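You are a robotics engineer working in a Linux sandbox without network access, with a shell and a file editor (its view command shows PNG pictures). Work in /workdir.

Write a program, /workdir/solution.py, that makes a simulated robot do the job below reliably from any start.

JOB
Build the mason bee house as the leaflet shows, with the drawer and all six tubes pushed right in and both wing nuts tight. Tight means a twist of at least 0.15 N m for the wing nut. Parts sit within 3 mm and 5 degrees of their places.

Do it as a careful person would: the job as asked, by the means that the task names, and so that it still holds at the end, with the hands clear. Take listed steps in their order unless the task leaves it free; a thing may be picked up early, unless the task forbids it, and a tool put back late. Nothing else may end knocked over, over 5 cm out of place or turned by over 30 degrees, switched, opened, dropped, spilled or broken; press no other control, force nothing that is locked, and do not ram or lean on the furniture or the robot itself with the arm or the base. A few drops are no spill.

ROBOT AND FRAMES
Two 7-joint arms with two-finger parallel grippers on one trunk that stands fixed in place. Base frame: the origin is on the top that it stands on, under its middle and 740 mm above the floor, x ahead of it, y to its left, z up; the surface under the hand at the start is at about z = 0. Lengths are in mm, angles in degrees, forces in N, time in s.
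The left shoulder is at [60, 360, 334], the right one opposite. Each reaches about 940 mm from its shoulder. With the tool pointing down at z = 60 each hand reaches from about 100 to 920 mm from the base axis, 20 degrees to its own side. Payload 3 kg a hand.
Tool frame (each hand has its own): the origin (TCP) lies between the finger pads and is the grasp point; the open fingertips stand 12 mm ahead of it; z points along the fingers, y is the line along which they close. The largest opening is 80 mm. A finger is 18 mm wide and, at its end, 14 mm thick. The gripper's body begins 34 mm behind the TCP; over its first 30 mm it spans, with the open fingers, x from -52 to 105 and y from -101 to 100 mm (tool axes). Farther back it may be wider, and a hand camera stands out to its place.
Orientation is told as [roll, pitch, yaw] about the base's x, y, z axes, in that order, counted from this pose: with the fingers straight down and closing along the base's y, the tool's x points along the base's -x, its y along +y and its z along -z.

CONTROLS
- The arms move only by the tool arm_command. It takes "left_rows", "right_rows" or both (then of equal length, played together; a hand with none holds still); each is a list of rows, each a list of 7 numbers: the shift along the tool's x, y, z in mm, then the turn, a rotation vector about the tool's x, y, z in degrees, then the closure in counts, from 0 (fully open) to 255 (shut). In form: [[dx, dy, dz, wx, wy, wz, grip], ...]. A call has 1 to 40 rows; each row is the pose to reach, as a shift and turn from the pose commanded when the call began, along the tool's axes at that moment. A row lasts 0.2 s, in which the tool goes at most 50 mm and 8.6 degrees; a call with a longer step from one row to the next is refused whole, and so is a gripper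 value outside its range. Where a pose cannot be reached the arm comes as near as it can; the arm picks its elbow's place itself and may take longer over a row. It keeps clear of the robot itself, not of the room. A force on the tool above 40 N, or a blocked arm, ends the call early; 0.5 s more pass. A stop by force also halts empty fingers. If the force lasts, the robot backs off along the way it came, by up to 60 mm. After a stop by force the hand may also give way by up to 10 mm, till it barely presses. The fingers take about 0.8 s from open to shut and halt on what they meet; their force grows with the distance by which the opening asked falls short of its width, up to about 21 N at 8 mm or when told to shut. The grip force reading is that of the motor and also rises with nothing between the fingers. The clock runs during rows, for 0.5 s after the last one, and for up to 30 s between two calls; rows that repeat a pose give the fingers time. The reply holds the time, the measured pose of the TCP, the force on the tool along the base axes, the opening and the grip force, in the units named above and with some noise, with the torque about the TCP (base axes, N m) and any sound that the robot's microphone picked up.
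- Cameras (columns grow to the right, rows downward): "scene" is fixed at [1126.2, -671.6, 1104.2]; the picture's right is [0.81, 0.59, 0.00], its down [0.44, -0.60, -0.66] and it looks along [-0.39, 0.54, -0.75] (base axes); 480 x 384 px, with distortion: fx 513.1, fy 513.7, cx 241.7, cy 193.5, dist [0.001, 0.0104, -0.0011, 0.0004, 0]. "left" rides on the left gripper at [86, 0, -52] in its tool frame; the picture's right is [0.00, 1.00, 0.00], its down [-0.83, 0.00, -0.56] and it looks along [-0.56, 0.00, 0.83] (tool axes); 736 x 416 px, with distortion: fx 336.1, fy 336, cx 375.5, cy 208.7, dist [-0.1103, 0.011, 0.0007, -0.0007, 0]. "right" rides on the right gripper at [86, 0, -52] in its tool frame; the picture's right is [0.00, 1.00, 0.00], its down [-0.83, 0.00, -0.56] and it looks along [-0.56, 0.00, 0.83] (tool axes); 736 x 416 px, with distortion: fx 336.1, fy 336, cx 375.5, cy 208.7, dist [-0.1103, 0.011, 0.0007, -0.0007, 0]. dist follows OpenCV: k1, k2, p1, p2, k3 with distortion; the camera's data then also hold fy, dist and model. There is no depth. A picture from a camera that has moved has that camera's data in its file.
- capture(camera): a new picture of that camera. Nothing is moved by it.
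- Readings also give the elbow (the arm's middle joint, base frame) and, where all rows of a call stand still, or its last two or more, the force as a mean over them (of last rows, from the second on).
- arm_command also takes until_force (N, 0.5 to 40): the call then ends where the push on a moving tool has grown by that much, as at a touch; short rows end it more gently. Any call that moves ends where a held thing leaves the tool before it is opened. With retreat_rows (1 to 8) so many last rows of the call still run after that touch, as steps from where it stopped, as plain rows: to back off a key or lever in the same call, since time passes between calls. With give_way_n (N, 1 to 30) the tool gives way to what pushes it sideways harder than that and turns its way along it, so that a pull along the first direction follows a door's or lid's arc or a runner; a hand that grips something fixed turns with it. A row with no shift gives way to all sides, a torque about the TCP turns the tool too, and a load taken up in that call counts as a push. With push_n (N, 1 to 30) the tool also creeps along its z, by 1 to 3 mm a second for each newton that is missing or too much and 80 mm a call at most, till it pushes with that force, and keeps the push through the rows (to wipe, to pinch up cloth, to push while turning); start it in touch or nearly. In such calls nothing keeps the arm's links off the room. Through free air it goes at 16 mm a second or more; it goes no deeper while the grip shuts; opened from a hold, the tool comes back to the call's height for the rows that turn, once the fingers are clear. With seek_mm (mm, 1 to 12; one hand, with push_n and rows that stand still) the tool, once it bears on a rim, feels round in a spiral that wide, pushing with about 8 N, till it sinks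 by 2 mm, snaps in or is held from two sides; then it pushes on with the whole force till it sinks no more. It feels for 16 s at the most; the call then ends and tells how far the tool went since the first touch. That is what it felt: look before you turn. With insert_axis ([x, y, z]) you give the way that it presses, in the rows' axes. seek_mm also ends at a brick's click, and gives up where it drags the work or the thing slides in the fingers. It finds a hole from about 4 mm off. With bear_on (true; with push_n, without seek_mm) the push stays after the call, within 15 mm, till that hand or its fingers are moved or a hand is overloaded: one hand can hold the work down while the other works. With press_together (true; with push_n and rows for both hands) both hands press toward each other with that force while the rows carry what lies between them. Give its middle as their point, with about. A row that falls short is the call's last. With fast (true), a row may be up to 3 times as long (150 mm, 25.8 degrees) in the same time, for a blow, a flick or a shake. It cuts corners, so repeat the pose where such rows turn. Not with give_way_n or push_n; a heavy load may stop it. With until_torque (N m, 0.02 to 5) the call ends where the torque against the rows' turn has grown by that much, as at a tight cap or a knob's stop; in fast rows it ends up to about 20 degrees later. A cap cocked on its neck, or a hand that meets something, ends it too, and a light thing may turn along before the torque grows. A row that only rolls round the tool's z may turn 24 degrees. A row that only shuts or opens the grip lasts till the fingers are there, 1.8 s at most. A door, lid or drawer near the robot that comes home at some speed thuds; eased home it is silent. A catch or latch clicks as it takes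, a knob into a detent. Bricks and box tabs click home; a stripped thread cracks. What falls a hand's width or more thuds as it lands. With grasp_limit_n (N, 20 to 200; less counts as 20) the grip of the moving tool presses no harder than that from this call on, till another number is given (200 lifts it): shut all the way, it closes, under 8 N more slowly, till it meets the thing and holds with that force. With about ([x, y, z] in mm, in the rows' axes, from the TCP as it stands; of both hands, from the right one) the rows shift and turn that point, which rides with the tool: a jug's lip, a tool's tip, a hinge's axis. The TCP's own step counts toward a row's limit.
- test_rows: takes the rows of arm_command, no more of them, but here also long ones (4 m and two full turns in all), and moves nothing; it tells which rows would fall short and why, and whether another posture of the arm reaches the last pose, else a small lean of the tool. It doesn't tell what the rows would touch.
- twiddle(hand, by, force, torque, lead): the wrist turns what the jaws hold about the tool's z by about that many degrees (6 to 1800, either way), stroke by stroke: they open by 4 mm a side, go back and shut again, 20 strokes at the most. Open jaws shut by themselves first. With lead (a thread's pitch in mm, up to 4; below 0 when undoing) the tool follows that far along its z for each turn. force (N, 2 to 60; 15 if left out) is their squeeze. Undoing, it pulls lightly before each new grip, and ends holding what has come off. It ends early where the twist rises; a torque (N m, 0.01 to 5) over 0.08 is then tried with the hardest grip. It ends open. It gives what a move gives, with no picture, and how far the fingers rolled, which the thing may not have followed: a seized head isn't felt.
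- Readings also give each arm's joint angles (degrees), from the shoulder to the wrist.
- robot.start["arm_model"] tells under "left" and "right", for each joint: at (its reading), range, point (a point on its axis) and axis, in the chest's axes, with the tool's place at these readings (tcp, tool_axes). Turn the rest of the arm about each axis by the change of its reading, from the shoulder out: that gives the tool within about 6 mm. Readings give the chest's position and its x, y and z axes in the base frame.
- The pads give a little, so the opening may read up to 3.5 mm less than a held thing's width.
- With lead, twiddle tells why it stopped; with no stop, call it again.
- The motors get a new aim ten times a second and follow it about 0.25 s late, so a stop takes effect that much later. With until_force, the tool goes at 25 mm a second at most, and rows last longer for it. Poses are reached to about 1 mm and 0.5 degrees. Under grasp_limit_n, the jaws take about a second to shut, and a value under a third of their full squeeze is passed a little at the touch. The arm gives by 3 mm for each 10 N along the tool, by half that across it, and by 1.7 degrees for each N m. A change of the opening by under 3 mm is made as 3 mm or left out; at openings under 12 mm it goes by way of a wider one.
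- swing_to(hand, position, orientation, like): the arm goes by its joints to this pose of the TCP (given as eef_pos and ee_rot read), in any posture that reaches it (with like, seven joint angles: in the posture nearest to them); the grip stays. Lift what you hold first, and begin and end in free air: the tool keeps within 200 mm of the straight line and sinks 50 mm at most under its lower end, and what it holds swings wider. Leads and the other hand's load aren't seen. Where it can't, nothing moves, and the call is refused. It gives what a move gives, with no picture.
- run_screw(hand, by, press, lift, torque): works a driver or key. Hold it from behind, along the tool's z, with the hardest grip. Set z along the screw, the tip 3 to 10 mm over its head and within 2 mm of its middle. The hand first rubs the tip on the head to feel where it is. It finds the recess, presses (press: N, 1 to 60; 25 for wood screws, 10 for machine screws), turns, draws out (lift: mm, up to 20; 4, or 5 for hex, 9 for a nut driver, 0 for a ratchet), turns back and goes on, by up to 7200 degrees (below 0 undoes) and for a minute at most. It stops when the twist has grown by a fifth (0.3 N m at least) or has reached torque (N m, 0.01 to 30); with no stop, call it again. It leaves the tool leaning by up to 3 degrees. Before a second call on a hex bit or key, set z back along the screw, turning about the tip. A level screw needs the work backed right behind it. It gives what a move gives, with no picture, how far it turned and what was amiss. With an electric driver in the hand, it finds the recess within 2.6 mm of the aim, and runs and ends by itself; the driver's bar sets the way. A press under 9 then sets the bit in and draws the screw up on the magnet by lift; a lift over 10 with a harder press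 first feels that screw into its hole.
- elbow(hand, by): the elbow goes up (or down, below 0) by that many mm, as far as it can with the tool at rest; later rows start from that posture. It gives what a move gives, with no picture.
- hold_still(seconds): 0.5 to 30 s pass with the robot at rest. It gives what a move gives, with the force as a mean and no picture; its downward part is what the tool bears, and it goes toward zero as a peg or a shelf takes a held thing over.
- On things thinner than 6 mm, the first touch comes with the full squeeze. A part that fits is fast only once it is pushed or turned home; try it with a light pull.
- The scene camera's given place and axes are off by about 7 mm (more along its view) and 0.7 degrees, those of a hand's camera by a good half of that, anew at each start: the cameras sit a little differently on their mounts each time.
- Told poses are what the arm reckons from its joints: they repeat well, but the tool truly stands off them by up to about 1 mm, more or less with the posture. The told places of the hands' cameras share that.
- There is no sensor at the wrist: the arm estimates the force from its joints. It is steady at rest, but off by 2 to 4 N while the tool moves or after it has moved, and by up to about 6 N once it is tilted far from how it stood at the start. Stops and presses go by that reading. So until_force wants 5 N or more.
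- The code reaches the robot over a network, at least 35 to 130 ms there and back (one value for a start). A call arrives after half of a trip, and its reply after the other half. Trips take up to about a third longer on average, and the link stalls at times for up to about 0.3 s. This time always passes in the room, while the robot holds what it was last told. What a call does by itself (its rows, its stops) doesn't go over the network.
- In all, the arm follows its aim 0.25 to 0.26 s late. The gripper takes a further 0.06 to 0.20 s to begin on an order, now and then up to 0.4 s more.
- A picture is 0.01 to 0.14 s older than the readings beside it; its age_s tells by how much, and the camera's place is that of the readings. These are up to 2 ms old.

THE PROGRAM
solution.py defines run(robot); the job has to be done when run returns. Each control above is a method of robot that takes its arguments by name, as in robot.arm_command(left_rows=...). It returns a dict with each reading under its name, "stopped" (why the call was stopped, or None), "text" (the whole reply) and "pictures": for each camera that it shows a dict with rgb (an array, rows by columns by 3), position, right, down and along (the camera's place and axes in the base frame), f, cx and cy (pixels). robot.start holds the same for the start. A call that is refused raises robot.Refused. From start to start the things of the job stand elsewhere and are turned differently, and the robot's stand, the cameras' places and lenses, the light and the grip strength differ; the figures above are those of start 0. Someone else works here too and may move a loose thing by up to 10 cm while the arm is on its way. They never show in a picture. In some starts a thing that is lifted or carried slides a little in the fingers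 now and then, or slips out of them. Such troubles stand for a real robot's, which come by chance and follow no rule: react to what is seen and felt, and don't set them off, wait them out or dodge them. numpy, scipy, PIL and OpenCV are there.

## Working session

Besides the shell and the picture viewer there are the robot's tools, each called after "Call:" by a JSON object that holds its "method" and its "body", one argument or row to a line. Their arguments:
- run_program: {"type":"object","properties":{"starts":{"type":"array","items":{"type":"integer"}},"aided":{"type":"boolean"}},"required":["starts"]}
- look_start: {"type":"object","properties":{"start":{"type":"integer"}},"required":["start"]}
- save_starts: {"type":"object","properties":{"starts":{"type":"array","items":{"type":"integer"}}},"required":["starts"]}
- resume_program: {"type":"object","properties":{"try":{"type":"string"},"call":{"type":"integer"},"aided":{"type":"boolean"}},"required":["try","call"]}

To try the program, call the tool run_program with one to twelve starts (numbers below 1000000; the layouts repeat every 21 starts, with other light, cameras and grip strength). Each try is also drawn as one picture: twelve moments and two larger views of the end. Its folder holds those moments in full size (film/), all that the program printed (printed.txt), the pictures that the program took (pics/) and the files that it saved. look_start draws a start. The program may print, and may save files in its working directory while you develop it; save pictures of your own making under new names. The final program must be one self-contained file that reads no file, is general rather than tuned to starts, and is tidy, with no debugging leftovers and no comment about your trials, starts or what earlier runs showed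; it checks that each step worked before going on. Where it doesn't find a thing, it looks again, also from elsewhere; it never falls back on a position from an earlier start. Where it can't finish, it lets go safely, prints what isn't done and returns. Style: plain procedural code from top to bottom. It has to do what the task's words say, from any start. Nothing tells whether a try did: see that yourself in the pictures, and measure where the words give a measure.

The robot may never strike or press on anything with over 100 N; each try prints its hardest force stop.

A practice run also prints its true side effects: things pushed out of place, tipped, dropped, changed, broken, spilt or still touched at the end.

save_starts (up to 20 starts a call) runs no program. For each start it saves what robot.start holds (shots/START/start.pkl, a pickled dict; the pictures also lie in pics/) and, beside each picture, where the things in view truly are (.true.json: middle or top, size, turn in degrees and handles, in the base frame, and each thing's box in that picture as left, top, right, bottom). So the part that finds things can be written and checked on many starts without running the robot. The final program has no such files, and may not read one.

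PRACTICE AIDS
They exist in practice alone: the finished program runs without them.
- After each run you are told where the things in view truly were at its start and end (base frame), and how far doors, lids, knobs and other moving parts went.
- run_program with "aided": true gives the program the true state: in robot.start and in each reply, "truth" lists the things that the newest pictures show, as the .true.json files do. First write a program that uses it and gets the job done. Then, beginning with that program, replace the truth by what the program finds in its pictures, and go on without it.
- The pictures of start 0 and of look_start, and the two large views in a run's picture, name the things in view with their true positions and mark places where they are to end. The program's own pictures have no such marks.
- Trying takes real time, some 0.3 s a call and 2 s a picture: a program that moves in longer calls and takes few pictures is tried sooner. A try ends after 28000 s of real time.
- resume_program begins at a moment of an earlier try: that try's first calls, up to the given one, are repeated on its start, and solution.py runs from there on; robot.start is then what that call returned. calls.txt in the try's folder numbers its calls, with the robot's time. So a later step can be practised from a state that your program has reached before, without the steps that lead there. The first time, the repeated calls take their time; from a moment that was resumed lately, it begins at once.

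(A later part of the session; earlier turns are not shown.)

Call:
{"method": "run_program", "body": {
  "starts": [165,166,167,154,155,163,156,159,161]
}}

```text
start 165: the program ran to its end; ended at 972 s after 674 calls; force stops 0; side effects: none; picture: runs/045_start165/film.png
truly, at the start (base frame, mm): bee house shell middle [417.0, -22.0, 78.0], turned 43.0 degrees; cocoon drawer middle [679.0, 11.0, 21.0], turned 50.0 degrees; nest block middle [137.0, -201.0, 50.0], turned -25.0 degrees; nest tube middle [267.0, -345.0, 22.0], turned 45.0 degrees; nest tube middle [290.0, -322.0, 22.0], turned 45.0 degrees; nest tube middle [313.0, -300.0, 22.0], turned 45.0 degrees; nest tube middle [335.0, -277.0, 22.0], turned 45.0 degrees; nest tube middle [358.0, -254.0, 22.0], turned 45.0 degrees; nest tube middle [380.0, -232.0, 22.0], turned 45.0 degrees; bird guard middle [711.0, 152.0, 52.0], turned 135.0 degrees; bee house roof middle [540.0, 238.0, 22.0], turned 130.0 degrees; wing nut middle [322.0, -153.0, 15.0], turned 173.0 degrees; bee roof board middle [605.0, 117.0, 13.0], turned 45.0 degrees; nest tube board middle [262.0, -226.0, 11.0], turned 45.0 degrees
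truly, at the end (base frame, mm): bee house shell middle [486.0, -131.0, 78.0], turned -28.0 degrees; cocoon drawer middle [461.0, -177.0, 25.0], turned -28.0 degrees; nest block middle [496.0, -112.0, 90.0], turned -28.0 degrees; nest tube middle [459.0, -109.0, 65.0], turned -28.0 degrees; nest tube middle [489.0, -125.0, 65.0], turned -28.0 degrees; nest tube middle [520.0, -141.0, 65.0], turned -28.0 degrees; nest tube middle [460.0, -110.0, 95.0], turned -28.0 degrees; nest tube middle [490.0, -125.0, 95.0], turned -28.0 degrees; nest tube middle [520.0, -141.0, 95.0], turned 152.0 degrees; bird guard middle [453.0, -194.0, 92.0], turned -28.0 degrees; bee house roof middle [567.0, 20.0, 92.0], turned 13.0 degrees; wing nut middle [308.0, -149.0, 15.0], turned -142.0 degrees; wing nut middle [229.0, -68.0, 15.0], turned -106.0 degrees; bee house leaflet middle [232.0, 268.0, 133.0], turned 51.0 degrees
truly, parts that move: kitchen scale tare button slides from 0 (shut) to 2 (open) mm: -0 at the start, -0 to -0 on the way, -0 at the end
Not done: roof, nut 1, nut 2 cpu 64

start 166: the program ran to its end; ended at 1634 s after 1104 calls; force stops 0; side effects: none; picture: runs/045_start166/film.png
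truly, at the start (base frame, mm): bee house shell middle [477.0, -46.0, 78.0], turned 14.0 degrees; cocoon drawer middle [672.0, 111.0, 21.0], turned -116.0 degrees; nest block middle [403.0, -345.0, 50.0], turned -81.0 degrees; nest tube middle [633.0, -355.0, 22.0], turned 90.0 degrees; nest tube middle [633.0, -323.0, 22.0], turned 90.0 degrees; nest tube middle [633.0, -291.0, 22.0], turned 90.0 degrees; nest tube middle [633.0, -259.0, 22.0], turned 90.0 degrees; nest tube middle [633.0, -227.0, 22.0], turned 90.0 degrees; nest tube middle [633.0, -195.0, 22.0], turned 90.0 degrees; bird guard middle [595.0, 310.0, 52.0], turned 180.0 degrees; bee house roof middle [484.0, 185.0, 22.0], turned 90.0 degrees; wing nut middle [500.0, -205.0, 16.0], turned 90.0 degrees; wing nut middle [464.0, -215.0, 15.0], turned 87.0 degrees; nest tube board middle [545.0, -275.0, 11.0], turned 90.0 degrees; bee roof board middle [545.0, 210.0, 13.0], turned 90.0 degrees
truly, at the end (base frame, mm): bee house shell middle [482.0, -47.0, 78.0], turned 16.0 degrees; cocoon drawer middle [495.0, -98.0, 25.0], turned 15.0 degrees; nest tube middle [479.0, -42.0, 65.0], turned 15.0 degrees; nest tube middle [512.0, -33.0, 65.0], turned 15.0 degrees; bird guard middle [501.0, -115.0, 92.0], turned -164.0 degrees; bee house roof middle [484.0, -52.0, 150.0], turned 16.0 degrees; wing nut middle [549.0, -34.0, 155.0], turned 72.0 degrees; wing nut middle [418.0, -70.0, 155.0], turned 168.0 degrees
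truly, parts that move: kitchen scale tare button slides from 0 (shut) to 2 (open) mm: -0 at the start, -0 to -0 on the way, -0 at the end
built. cpu 113

start 167: the program ran to its end; ended at 1827 s after 1168 calls; force stops 0; side effects: none; picture: runs/045_start167/film.png
truly, at the start (base frame, mm): bee house shell middle [523.0, -35.0, 78.0], turned 94.0 degrees; cocoon drawer middle [653.0, 132.0, 21.0], turned 92.0 degrees; nest block middle [468.0, -349.0, 50.0], turned 41.0 degrees; nest tube middle [633.0, -355.0, 22.0], turned 90.0 degrees; nest tube middle [633.0, -323.0, 22.0], turned 90.0 degrees; nest tube middle [633.0, -291.0, 22.0], turned 90.0 degrees; nest tube middle [633.0, -259.0, 22.0], turned 90.0 degrees; nest tube middle [633.0, -227.0, 22.0], turned 90.0 degrees; nest tube middle [633.0, -195.0, 22.0], turned 90.0 degrees; bird guard middle [588.0, 310.0, 52.0], turned -180.0 degrees; bee house roof middle [477.0, 185.0, 22.0], turned 90.0 degrees; wing nut middle [512.0, -177.0, 15.0], turned 135.0 degrees; wing nut middle [374.0, -169.0, 7.0], turned 56.0 degrees; nest tube board middle [545.0, -275.0, 11.0], turned 90.0 degrees; bee roof board middle [538.0, 210.0, 13.0], turned 90.0 degrees
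truly, at the end (base frame, mm): bee house shell middle [557.0, -5.0, 78.0], turned 0.0 degrees; cocoon drawer middle [556.0, -58.0, 25.0], turned 0.0 degrees; nest block middle [557.0, 15.0, 90.0], turned 0.0 degrees; nest tube middle [523.0, 1.0, 65.0], turned 0.0 degrees; nest tube middle [558.0, 1.0, 65.0], turned 0.0 degrees; nest tube middle [592.0, 1.0, 65.0], turned 0.0 degrees; bird guard middle [556.0, -77.0, 92.0], turned 180.0 degrees; bee house roof middle [556.0, -10.0, 150.0], turned -1.0 degrees; wing nut middle [625.0, -11.0, 155.0], turned -37.0 degrees; wing nut middle [489.0, -10.0, 155.0], turned -41.0 degrees; kitchen scale middle [280.0, 700.0, 169.0], turned -90.0 degrees
truly, parts that move: kitchen scale tare button slides from 0 (shut) to 2 (open) mm: -0 at the start, -0 to -0 on the way, -0 at the end
built. cpu 148

start 154: the program ran to its end; ended at 1663 s after 1108 calls; force stops 1, the hardest at 60 N; side effects: none; picture: runs/045_start154/film.png
truly, at the start (base frame, mm): bee house shell middle [469.0, -31.0, 78.0], turned 84.0 degrees; cocoon drawer middle [677.0, 115.0, 21.0], turned -175.0 degrees; nest block middle [396.0, -355.0, 50.0], turned 81.0 degrees; nest tube middle [633.0, -355.0, 22.0], turned 90.0 degrees; nest tube middle [633.0, -323.0, 22.0], turned 90.0 degrees; nest tube middle [633.0, -291.0, 22.0], turned 90.0 degrees; nest tube middle [633.0, -259.0, 22.0], turned 90.0 degrees; nest tube middle [633.0, -227.0, 22.0], turned 90.0 degrees; nest tube middle [633.0, -195.0, 22.0], turned 90.0 degrees; bird guard middle [613.0, 306.0, 52.0], turned 176.0 degrees; bee house roof middle [495.0, 188.0, 22.0], turned 86.0 degrees; wing nut middle [515.0, -148.0, 7.0], turned 122.0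 degrees; wing nut middle [345.0, -202.0, 7.0], turned -170.0 degrees; nest tube board middle [545.0, -275.0, 11.0], turned 90.0 degrees; bee roof board middle [557.0, 209.0, 13.0], turned 86.0 degrees; bee house leaflet middle [202.0, -33.0, 133.0], turned 89.0 degrees
truly, at the end (base frame, mm): bee house shell middle [469.0, -53.0, 78.0], turned 15.0 degrees; cocoon drawer middle [481.0, -105.0, 25.0], turned 14.0 degrees; nest tube middle [434.0, -56.0, 65.0], turned 14.0 degrees; nest tube middle [467.0, -47.0, 65.0], turned 14.0 degrees; nest tube middle [500.0, -38.0, 65.0], turned 14.0 degrees; bird guard middle [486.0, -121.0, 92.0], turned 15.0 degrees; bee house roof middle [471.0, -57.0, 150.0], turned 15.0 degrees; wing nut middle [404.0, -75.0, 155.0], turned -30.0 degrees; wing nut middle [536.0, -41.0, 155.0], turned -110.0 degrees; kitchen scale middle [280.0, 700.0, 169.0], turned -90.0 degrees
truly, parts that move: kitchen scale tare button slides from 0 (shut) to 2 (open) mm: -0 at the start, -0 to -0 on the way, -0 at the end
built. cpu 114

start 155: the program ran to its end; ended at 364 s after 198 calls; force stops 0; side effects: none; picture: runs/045_start155/film.png
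truly, at the start (base frame, mm): bee house shell middle [504.0, -31.0, 78.0], turned -73.0 degrees; cocoon drawer middle [670.0, 199.0, 21.0], turned -97.0 degrees; nest block middle [371.0, -350.0, 48.0], turned -77.0 degrees; nest tube middle [633.0, -355.0, 22.0], turned 90.0 degrees; nest tube middle [633.0, -323.0, 22.0], turned 90.0 degrees; nest tube middle [633.0, -291.0, 22.0], turned 90.0 degrees; nest tube middle [633.0, -259.0, 22.0], turned 90.0 degrees; nest tube middle [633.0, -227.0, 22.0], turned 90.0 degrees; nest tube middle [633.0, -195.0, 22.0], turned 90.0 degrees; bird guard middle [578.0, 313.0, 52.0], turned 177.0 degrees; bee house roof middle [460.0, 195.0, 22.0], turned 87.0 degrees; wing nut middle [478.0, -180.0, 15.0], turned -44.0 degrees; wing nut middle [350.0, -179.0, 7.0], turned -39.0 degrees; bee roof board middle [522.0, 216.0, 13.0], turned 87.0 degrees; nest tube board middle [545.0, -275.0, 11.0], turned 90.0 degrees
truly, at the end (base frame, mm): bee house shell middle [495.0, -55.0, 78.0], turned 14.0 degrees; cocoon drawer middle [508.0, -106.0, 25.0], turned 14.0 degrees; nest block middle [398.0, 449.0, 42.0], turned 91.0 degrees; nest tube middle [633.0, -355.0, 22.0], turned 90.0 degrees; nest tube middle [633.0, -323.0, 22.0], turned 90.0 degrees; nest tube middle [633.0, -291.0, 22.0], turned 90.0 degrees; nest tube middle [633.0, -259.0, 22.0], turned 90.0 degrees; nest tube middle [633.0, -227.0, 22.0], turned 90.0 degrees; nest tube middle [633.0, -195.0, 22.0], turned 90.0 degrees; bird guard middle [578.0, 313.0, 52.0], turned 177.0 degrees; bee house roof middle [460.0, 195.0, 22.0], turned 87.0 degrees; wing nut middle [476.0, -179.0, 15.0], turned -44.0 degrees; wing nut middle [350.0, -179.0, 7.0], turned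 -39.0 degrees; kitchen scale middle [280.0, 700.0, 169.0], turned -90.0 degrees
truly, parts that move: Boskoop tray of the fruit rack slides from 0 (shut) to 240 (open) mm: 0 at the start, 0 to 0 on the way, 0 at the end
Not done: block, tube 1, tube 2, tube 3, tube 4, tube 5, tube 6, guard, roof, nut 1, nut 2 cpu 54

start 163: the program ran to its end; ended at 1834 s after 1176 calls; force stops 0; side effects: none; picture: runs/045_start163/film.png
truly, at the start (base frame, mm): bee house shell middle [514.0, -22.0, 78.0], turned 84.0 degrees; cocoon drawer middle [650.0, 168.0, 21.0], turned 103.0 degrees; nest block middle [379.0, -349.0, 49.0], turned 10.0 degrees; nest tube middle [633.0, -355.0, 22.0], turned 90.0 degrees; nest tube middle [633.0, -323.0, 22.0], turned 90.0 degrees; nest tube middle [633.0, -291.0, 22.0], turned 90.0 degrees; nest tube middle [633.0, -259.0, 22.0], turned 90.0 degrees; nest tube middle [633.0, -227.0, 22.0], turned 90.0 degrees; nest tube middle [633.0, -195.0, 22.0], turned 90.0 degrees; bird guard middle [586.0, 310.0, 52.0], turned 176.0 degrees; bee house roof middle [466.0, 193.0, 22.0], turned 86.0 degrees; wing nut middle [550.0, -144.0, 7.0], turned 55.0 degrees; wing nut middle [407.0, -201.0, 15.0], turned 28.0 degrees; nest tube board middle [545.0, -275.0, 11.0], turned 90.0 degrees; bee roof board middle [529.0, 214.0, 13.0], turned 86.0 degrees
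truly, at the end (base frame, mm): bee house shell middle [497.0, -54.0, 78.0], turned 14.0 degrees; cocoon drawer middle [509.0, -105.0, 25.0], turned 14.0 degrees; nest tube middle [463.0, -57.0, 65.0], turned 14.0 degrees; nest tube middle [496.0, -48.0, 65.0], turned 14.0 degrees; nest tube middle [529.0, -40.0, 65.0], turned 14.0 degrees; bird guard middle [514.0, -123.0, 92.0], turned 14.0 degrees; bee house roof middle [498.0, -60.0, 150.0], turned 14.0 degrees; wing nut middle [564.0, -43.0, 155.0], turned 71.0 degrees; wing nut middle [433.0, -76.0, 155.0], turned 165.0 degrees
truly, parts that move: kitchen scale tare button slides from 0 (shut) to 2 (open) mm: -0 at the start, -0 to -0 on the way, -0 at the end
built. cpu 132

start 156: the program ran to its end; ended at 1817 s after 1140 calls; force stops 1, the hardest at 40 N; side effects: none; picture: runs/045_start156/film.png
truly, at the start (base frame, mm): bee house shell middle [479.0, -21.0, 78.0], turned 77.0 degrees; cocoon drawer middle [664.0, 189.0, 21.0], turned -94.0 degrees; nest block middle [417.0, -355.0, 50.0], turned -91.0 degrees; nest tube middle [633.0, -355.0, 22.0], turned 90.0 degrees; nest tube middle [633.0, -323.0, 22.0], turned 90.0 degrees; nest tube middle [633.0, -291.0, 22.0], turned 90.0 degrees; nest tube middle [633.0, -259.0, 22.0], turned 90.0 degrees; nest tube middle [633.0, -227.0, 22.0], turned 90.0 degrees; nest tube middle [633.0, -195.0, 22.0], turned 90.0 degrees; bird guard middle [595.0, 310.0, 52.0], turned 180.0 degrees; bee house roof middle [484.0, 185.0, 22.0], turned 90.0 degrees; wing nut middle [475.0, -144.0, 7.0], turned -19.0 degrees; wing nut middle [418.0, -174.0, 15.0], turned -91.0 degrees; bee roof board middle [545.0, 210.0, 13.0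], turned 90.0 degrees; nest tube board middle [545.0, -275.0, 11.0], turned 90.0 degrees; bee house leaflet middle [186.0, 49.0, 133.0], turned 94.0 degrees
truly, at the end (base frame, mm): bee house shell middle [481.0, -52.0, 78.0], turned 14.0 degrees; cocoon drawer middle [493.0, -105.0, 25.0], turned 14.0 degrees; nest tube middle [446.0, -55.0, 65.0], turned 13.0 degrees; nest tube middle [480.0, -46.0, 65.0], turned 14.0 degrees; nest tube middle [513.0, -38.0, 65.0], turned 14.0 degrees; bird guard middle [498.0, -122.0, 92.0], turned -166.0 degrees; bee house roof middle [483.0, -56.0, 150.0], turned 14.0 degrees; wing nut middle [548.0, -41.0, 155.0], turned -93.0 degrees; wing nut middle [416.0, -73.0, 155.0], turned -15.0 degrees; kitchen scale middle [280.0, 700.0, 169.0], turned -90.0 degrees
truly, parts that move: kitchen scale tare button slides from 0 (shut) to 2 (open) mm: -0 at the start, -0 to -0 on the way, -0 at the end
built. cpu 162

start 159: the program ran to its end; ended at 1668 s after 1114 calls; force stops 0; side effects: none; picture: runs/045_start159/film.png
truly, at the start (base frame, mm): bee house shell middle [475.0, 60.0, 78.0], turned 90.0 degrees; cocoon drawer middle [622.0, 214.0, 21.0], turned -86.0 degrees; nest block middle [430.0, -203.0, 50.0], turned 90.0 degrees; nest tube middle [633.0, -255.0, 22.0], turned 90.0 degrees; nest tube middle [633.0, -223.0, 22.0], turned 90.0 degrees; nest tube middle [633.0, -191.0, 22.0], turned 90.0 degrees; nest tube middle [633.0, -159.0, 22.0], turned 90.0 degrees; nest tube middle [633.0, -127.0, 22.0], turned 90.0 degrees; nest tube middle [633.0, -95.0, 22.0], turned 90.0 degrees; bird guard middle [554.0, 407.0, 52.0], turned 179.0 degrees; bee house roof middle [442.0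, 284.0, 22.0], turned 89.0 degrees; wing nut middle [527.0, -56.0, 7.0], turned 118.0 degrees; wing nut middle [443.0, -94.0, 15.0], turned -123.0 degrees; bee roof board middle [503.0, 308.0, 13.0], turned 89.0 degrees; nest tube board middle [545.0, -175.0, 11.0], turned 90.0 degrees
truly, at the end (base frame, mm): bee house shell middle [509.0, 65.0, 78.0], turned 3.0 degrees; cocoon drawer middle [510.0, 11.0, 25.0], turned 3.0 degrees; nest block middle [507.0, 84.0, 90.0], turned 3.0 degrees; nest tube middle [474.0, 68.0, 65.0], turned 3.0 degrees; nest tube middle [508.0, 70.0, 65.0], turned 3.0 degrees; nest tube middle [542.0, 71.0, 65.0], turned 3.0 degrees; nest tube middle [474.0, 69.0, 95.0], turned 3.0 degrees; nest tube middle [507.0, 70.0, 95.0], turned 3.0 degrees; nest tube middle [542.0, 72.0, 95.0], turned 3.0 degrees; bird guard middle [511.0, -7.0, 92.0], turned -177.0 degrees; bee house roof middle [509.0, 66.0, 169.0], turned 3.0 degrees; wing nut middle [658.0, -17.0, 7.0], turned 121.0 degrees; wing nut middle [496.0, -156.0, 16.0], turned 113.0 degrees; kitchen scale middle [280.0, 800.0, 169.0], turned -90.0 degrees
Not done: nut 1, nut 2 cpu 183

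start 161: the program ran to its end; ended at 784 s after 576 calls; force stops 0; side effects: none; picture: runs/045_start161/film.png
truly, at the start (base frame, mm): bee house shell middle [492.0, 62.0, 78.0], turned -154.0 degrees; cocoon drawer middle [649.0, 275.0, 21.0], turned 90.0 degrees; nest block middle [412.0, -190.0, 50.0], turned 7.0 degrees; nest tube middle [633.0, -255.0, 22.0], turned 90.0 degrees; nest tube middle [633.0, -223.0, 22.0], turned 90.0 degrees; nest tube middle [633.0, -191.0, 22.0], turned 90.0 degrees; nest tube middle [633.0, -159.0, 22.0], turned 90.0 degrees; nest tube middle [633.0, -127.0, 22.0], turned 90.0 degrees; nest tube middle [633.0, -95.0, 22.0], turned 90.0 degrees; bird guard middle [595.0, 410.0, 52.0], turned -180.0 degrees; bee house roof middle [484.0, 285.0, 22.0], turned 90.0 degrees; wing nut middle [516.0, -78.0, 15.0], turned -73.0 degrees; wing nut middle [330.0, -79.0, 7.0], turned -107.0 degrees; bee roof board middle [545.0, 310.0, 13.0], turned 90.0 degrees; nest tube board middle [545.0, -175.0, 11.0], turned 90.0 degrees
truly, at the end (base frame, mm): bee house shell middle [506.0, 50.0, 78.0], turned -1.0 degrees; cocoon drawer middle [506.0, -2.0, 25.0], turned -1.0 degrees; nest block middle [507.0, 71.0, 90.0], turned -1.0 degrees; nest tube middle [471.0, 57.0, 65.0], turned -1.0 degrees; nest tube middle [506.0, 57.0, 65.0], turned -1.0 degrees; nest tube middle [540.0, 56.0, 65.0], turned -1.0 degrees; nest tube middle [473.0, 57.0, 95.0], turned -1.0 degrees; nest tube middle [507.0, 57.0, 95.0], turned -1.0 degrees; nest tube middle [541.0, 56.0, 95.0], turned -1.0 degrees; bird guard middle [505.0, -20.0, 92.0], turned 179.0 degrees; bee house roof middle [484.0, 285.0, 22.0], turned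 90.0 degrees; wing nut middle [515.0, -75.0, 14.0], turned -73.0 degrees; wing nut middle [330.0, -79.0, 7.0], turned -107.0 degrees; kitchen scale middle [280.0, 800.0, 169.0], turned -90.0 degrees
Not done: guard, roof, nut 1, nut 2 cpu 49
```

```bash
cd /workdir && for s in 165 155 161; do echo "=== $s"; tail -n 42 runs/045_start$s/full.txt | cut -c1-150; done
```

```text
=== 165
  v74 shell (-0.3,0.3,0.2|0.0 -0.0 0.3) 0.61
push_in(right,tube 6) = -0.3 c528
MARK tube 6 call=528 t=748.6
  v75 shell (-0.4,0.1,-0.4|-0.0 0.0 -0.1) 0.74
short_of_home(drawer) = 0.9 c531
short_of_home(tube 1) = 0.5 c531
short_of_home(tube 2) = 0.2 c531
short_of_home(tube 3) = 0.3 c531
short_of_home(tube 4) = 0.2 c531
short_of_home(tube 5) = 0.5 c531
short_of_home(tube 6) = 0.8 c531
  v76 guard (0.2,-0.3,-0.2|0.0 -0.1 -0.2) 1.00
  v77 held guard (-0.7,0.2,-1.0|0.3 0.0 -0.1) 1.00
  v78 held guard (0.1,-0.6,0.1|-0.4 -0.2 0.1) 0.94
  v78 shell (0.3,-0.9,0.3|0.0 -0.0 0.0) 0.80
  v79 held guard (0.2,-0.0,-0.1|-0.1 -0.8 -0.1) 0.88
  v79 shell (0.4,0.4,0.1|0.0 -0.0 0.1) 0.80
  v80 held guard (-1.0,-0.3,1.0|-0.2 1.2 0.1) 0.93
  v80 shell (-0.1,0.0,0.1|0.0 -0.0 0.1) 0.80
enter(left,guard) -> True c571
  v81 shell (-0.1,0.2,-0.4|-0.0 0.0 0.1) 0.66
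short_of_home(guard) = 1.9 c577
MARK guard call=577 t=817.3
plan_place nut 1 (321.4,-160.9,14.9|90.0 0.0 172.0) -> (313.1,-155.5,14.9|90.0 0.0 -143.1) right lift 10 1s
  v82-82 nut 1 r7 (322.4,-161.3,14.9|90.0 0.0 169.9) 0.05 0.32
  v82 nut 1 (-1.0,0.0,-0.2|0.0 -2.1 -0.0) 0.32
  STOP c591 right [323.7, -153.6, 20.3] F[0.4, -0.4, 2.6]  the force on the tool changed by 
  v83-83 nut 1 r7 (312.3,-155.7,14.9|90.0 0.0 -141.9) 0.15 0.43
  v83 nut 1 (0.8,0.0,0.4|0.0 1.1 0.0) 0.43
move(nut 1,right) -> True c600
  v84 shell (0.1,0.6,-0.0|0.0 0.0 -0.1) 0.74
  v85 roof (-0.2,-0.2,0.1|-0.0 -0.7 0.1) 0.80
  v86 held roof (-0.6,-0.1,0.3|-0.0 0.3 0.1) 0.79
  STOP c622 left [540.9, 0.6, 207.6] F[0.1, -0.3, 1.1]  the held thing left the tool; the
travel(left) -> False c622
line_up(left,roof) -> False c622
bring(left,roof) -> False c622
DROPPED roof (540.7,0.2,0.0|0.0 0.0 29.0) 623
fell_in(left,roof) -> False c623
find(roof) -> False c633
find(roof) -> False c674
find_again(roof) -> False c674
=== 155
  v6-7 nut 1 r14 (356.2,-172.6,6.9|90.0 0.0 -40.8) 0.39 0.62
  v8-9 nut 2 r14 (484.1,-173.7,14.9|90.0 0.0 -44.5) 0.48 0.70
MARK survey call=42 t=82.2
  v10 drawer (-0.2,-0.3,-0.4|-0.1 0.0 0.1) 0.84
  v11 held drawer (0.1,-0.2,1.2|-0.5 0.6 0.6) 0.78
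  v12 held drawer (0.3,-0.3,0.6|-0.3 0.1 0.3) 0.75
  v12 shell (-0.5,0.8,-0.8|0.0 0.0 0.3) 0.79
  v13 held drawer (0.2,-0.4,0.6|-0.3 0.2 0.3) 0.74
  v13 shell (-0.1,0.1,-0.0|0.0 0.0 0.0) 0.78
  v14 held drawer (-0.4,0.5,-0.2|0.7 0.2 -0.3) 0.82
  v14 shell (-0.3,0.1,0.0|-0.0 -0.0 0.0) 0.66
enter(left,drawer) -> True c82
  v15 drawer (-0.1,2.6,-0.2|0.1 -0.1 -0.4) 0.83
  v16 shell (0.8,2.3,-0.1|-0.0 -0.0 -0.3) 0.76
push_in(left,drawer) = 1.3 c94
MARK drawer call=94 t=162.3
plan_place shell (507.4,-29.5,-0.2|-0.0 0.0 -72.9) -> (496.8,-57.1,0.0|0.0 0.0 14.9) right lift 10 3s
  v17 shell (-0.6,-0.0,0.4|0.0 -0.0 -0.1) 0.87
  v18 shell (0.3,0.8,0.4|-0.0 -0.0 0.1) 0.84
move(shell,right) -> True c115
  v19 block (0.4,-0.0,-0.0|0.3 -0.2 -0.0) 0.79
  v20 held block (0.0,0.3,0.2|0.0 -0.1 -0.1) 0.78
travel(left) -> False c134
line_up(left,block) -> False c134
bring(left,block) -> False c134
  v21 shell (-1.2,2.0,-0.7|-0.0 0.0 -0.8) 0.90
  v22 held block (0.2,-0.3,0.1|-0.4 -0.1 -0.0) 0.88
  v23 held block (0.1,-0.0,-0.2|0.2 -0.1 -0.0) 0.79
  v23 shell (0.1,-0.7,0.1|0.0 -0.0 0.0) 0.84
line_up(left,block) -> False c145
bring(left,block) -> False c145
put_back left block c145
travel(left) -> False c145
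travel(left) -> False c147
fell_in(left,block) -> False c152
find(block) -> False c156
find(block) -> False c198
find_again(block) -> False c198
=== 161
  v67 held tube 6 (-0.3,-2.1,-3.9|-0.6 0.0 0.4) 0.98
  v67 shell (-0.3,0.1,-0.8|0.0 -0.0 0.4) 0.82
  v68 held tube 6 (-0.0,-0.0,0.0|-0.0 0.0 0.0) 0.96
  v68 shell (0.3,-0.4,-0.1|-0.0 0.0 -0.1) 0.65
  v69 held tube 6 (-0.0,-0.0,0.0|0.0 0.0 0.0) 0.97
  v69 shell (0.4,0.6,0.1|-0.0 0.0 0.0) 0.59
enter(right,tube 6) -> True c495
  v70 tube 6 (0.1,1.4,-0.1|0.1 0.0 -0.3) 0.88
  v71 shell (-0.5,0.1,0.4|-0.0 -0.0 -0.0) 0.67
push_in(right,tube 6) = -1.1 c505
MARK tube 6 call=505 t=673.8
  v72 shell (0.1,0.1,-0.2|-0.0 0.0 0.0) 0.77
short_of_home(drawer) = 0.7 c508
short_of_home(tube 1) = -0.2 c508
short_of_home(tube 2) = -0.5 c508
short_of_home(tube 3) = -0.8 c508
short_of_home(tube 4) = -0.5 c508
short_of_home(tube 5) = -0.2 c508
short_of_home(tube 6) = -0.2 c508
  v73 guard (-0.0,0.1,0.0|0.1 -0.1 -0.4) 0.99
  v74 held guard (-0.4,-0.0,-1.8|-0.5 -1.1 0.0) 0.85
  v75 held guard (-0.0,-0.2,-0.1|-0.1 -0.1 0.1) 0.87
  v75 shell (-0.5,0.6,-0.1|0.0 -0.0 0.1) 0.76
  v76 held guard (0.1,0.4,0.2|0.2 -0.2 -0.0) 0.80
  v76 shell (-0.4,0.2,0.0|-0.0 0.0 0.0) 0.73
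  v77 held guard (-0.6,-0.1,-0.0|-0.1 0.4 0.0) 0.68
  v77 shell (0.1,-0.1,0.1|0.0 -0.0 0.0) 0.71
enter(left,guard) -> True c549
  v78 shell (1.9,-0.5,-0.2|-0.0 0.0 0.5) 0.83
short_of_home(guard) = 5.3 c554
  STOP c557 left [505.7, -22.2, 147.7] F[0.8, 0.3, -1.1]  the force on the tool changed by 
press_down(left,guard) -> False c558
  v79 shell (-0.1,-0.3,-0.3|0.0 0.0 0.2) 0.83
short_of_home(guard) = 5.6 c561
  STOP c564 left [505.5, -22.4, 147.5] F[-0.4, -0.1, 1.7]  the force on the tool changed by 
press_down(left,guard) -> False c565
  v80 shell (0.9,-0.5,-0.0|-0.0 0.0 0.2) 0.85
short_of_home(guard) = 5.3 c568
  STOP c571 left [504.0, -22.0, 147.6] F[-2.0, -2.7, -1.6]  the force on the tool changed by 
press_down(left,guard) -> False c572
  v81 shell (-0.1,0.1,0.3|0.0 -0.0 0.0) 0.84
short_of_home(guard) = 6.0 c575
```

```bash
cd /workdir && ls && wc -l src/*.py && ls runs | tail -20 && cat dev/rep.sh
```

```text
dev
pics
runs
shots
solution.py
src
start0
   240 src/a_base.py
   351 src/b_arm.py
   247 src/c_eye.py
   294 src/d_find.py
   396 src/e_plan.py
   248 src/f_look.py
   285 src/g_hand.py
   227 src/h_nuts.py
    74 src/z_run.py
  2362 total
042_start143
043_start138
044_start144
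044_start145
044_start146
044_start147
044_start148
044_start149
044_start150
044_start151
044_start152
045_start154
045_start155
045_start156
045_start159
045_start161
045_start163
045_start165
045_start166
045_start167
#!/bin/bash
# usage: rep.sh run  -> one-line-per-event summary
for d in /workdir/runs/$1_start*; do echo "== $(basename $d) $(tail -n 1 $d/printed.txt)"; grep -n "Traceback\|Error\|plan_place.*None\|STOP\|False\|DROP\|LOST\|NONE\|put_back" $d/full.txt | grep -v "roll \|put_back(left) -> False c[0-9]*$\|put_back(right) -> False c[0-9]*$" | cut -c1-${2:-110} | head -n ${3:-14}; grep -h "leant\|thud\|crack" $d/moves.txt | sed 's/\[.*g[0-9.]* //' | cut -c1-140 | head -n 4; done
```

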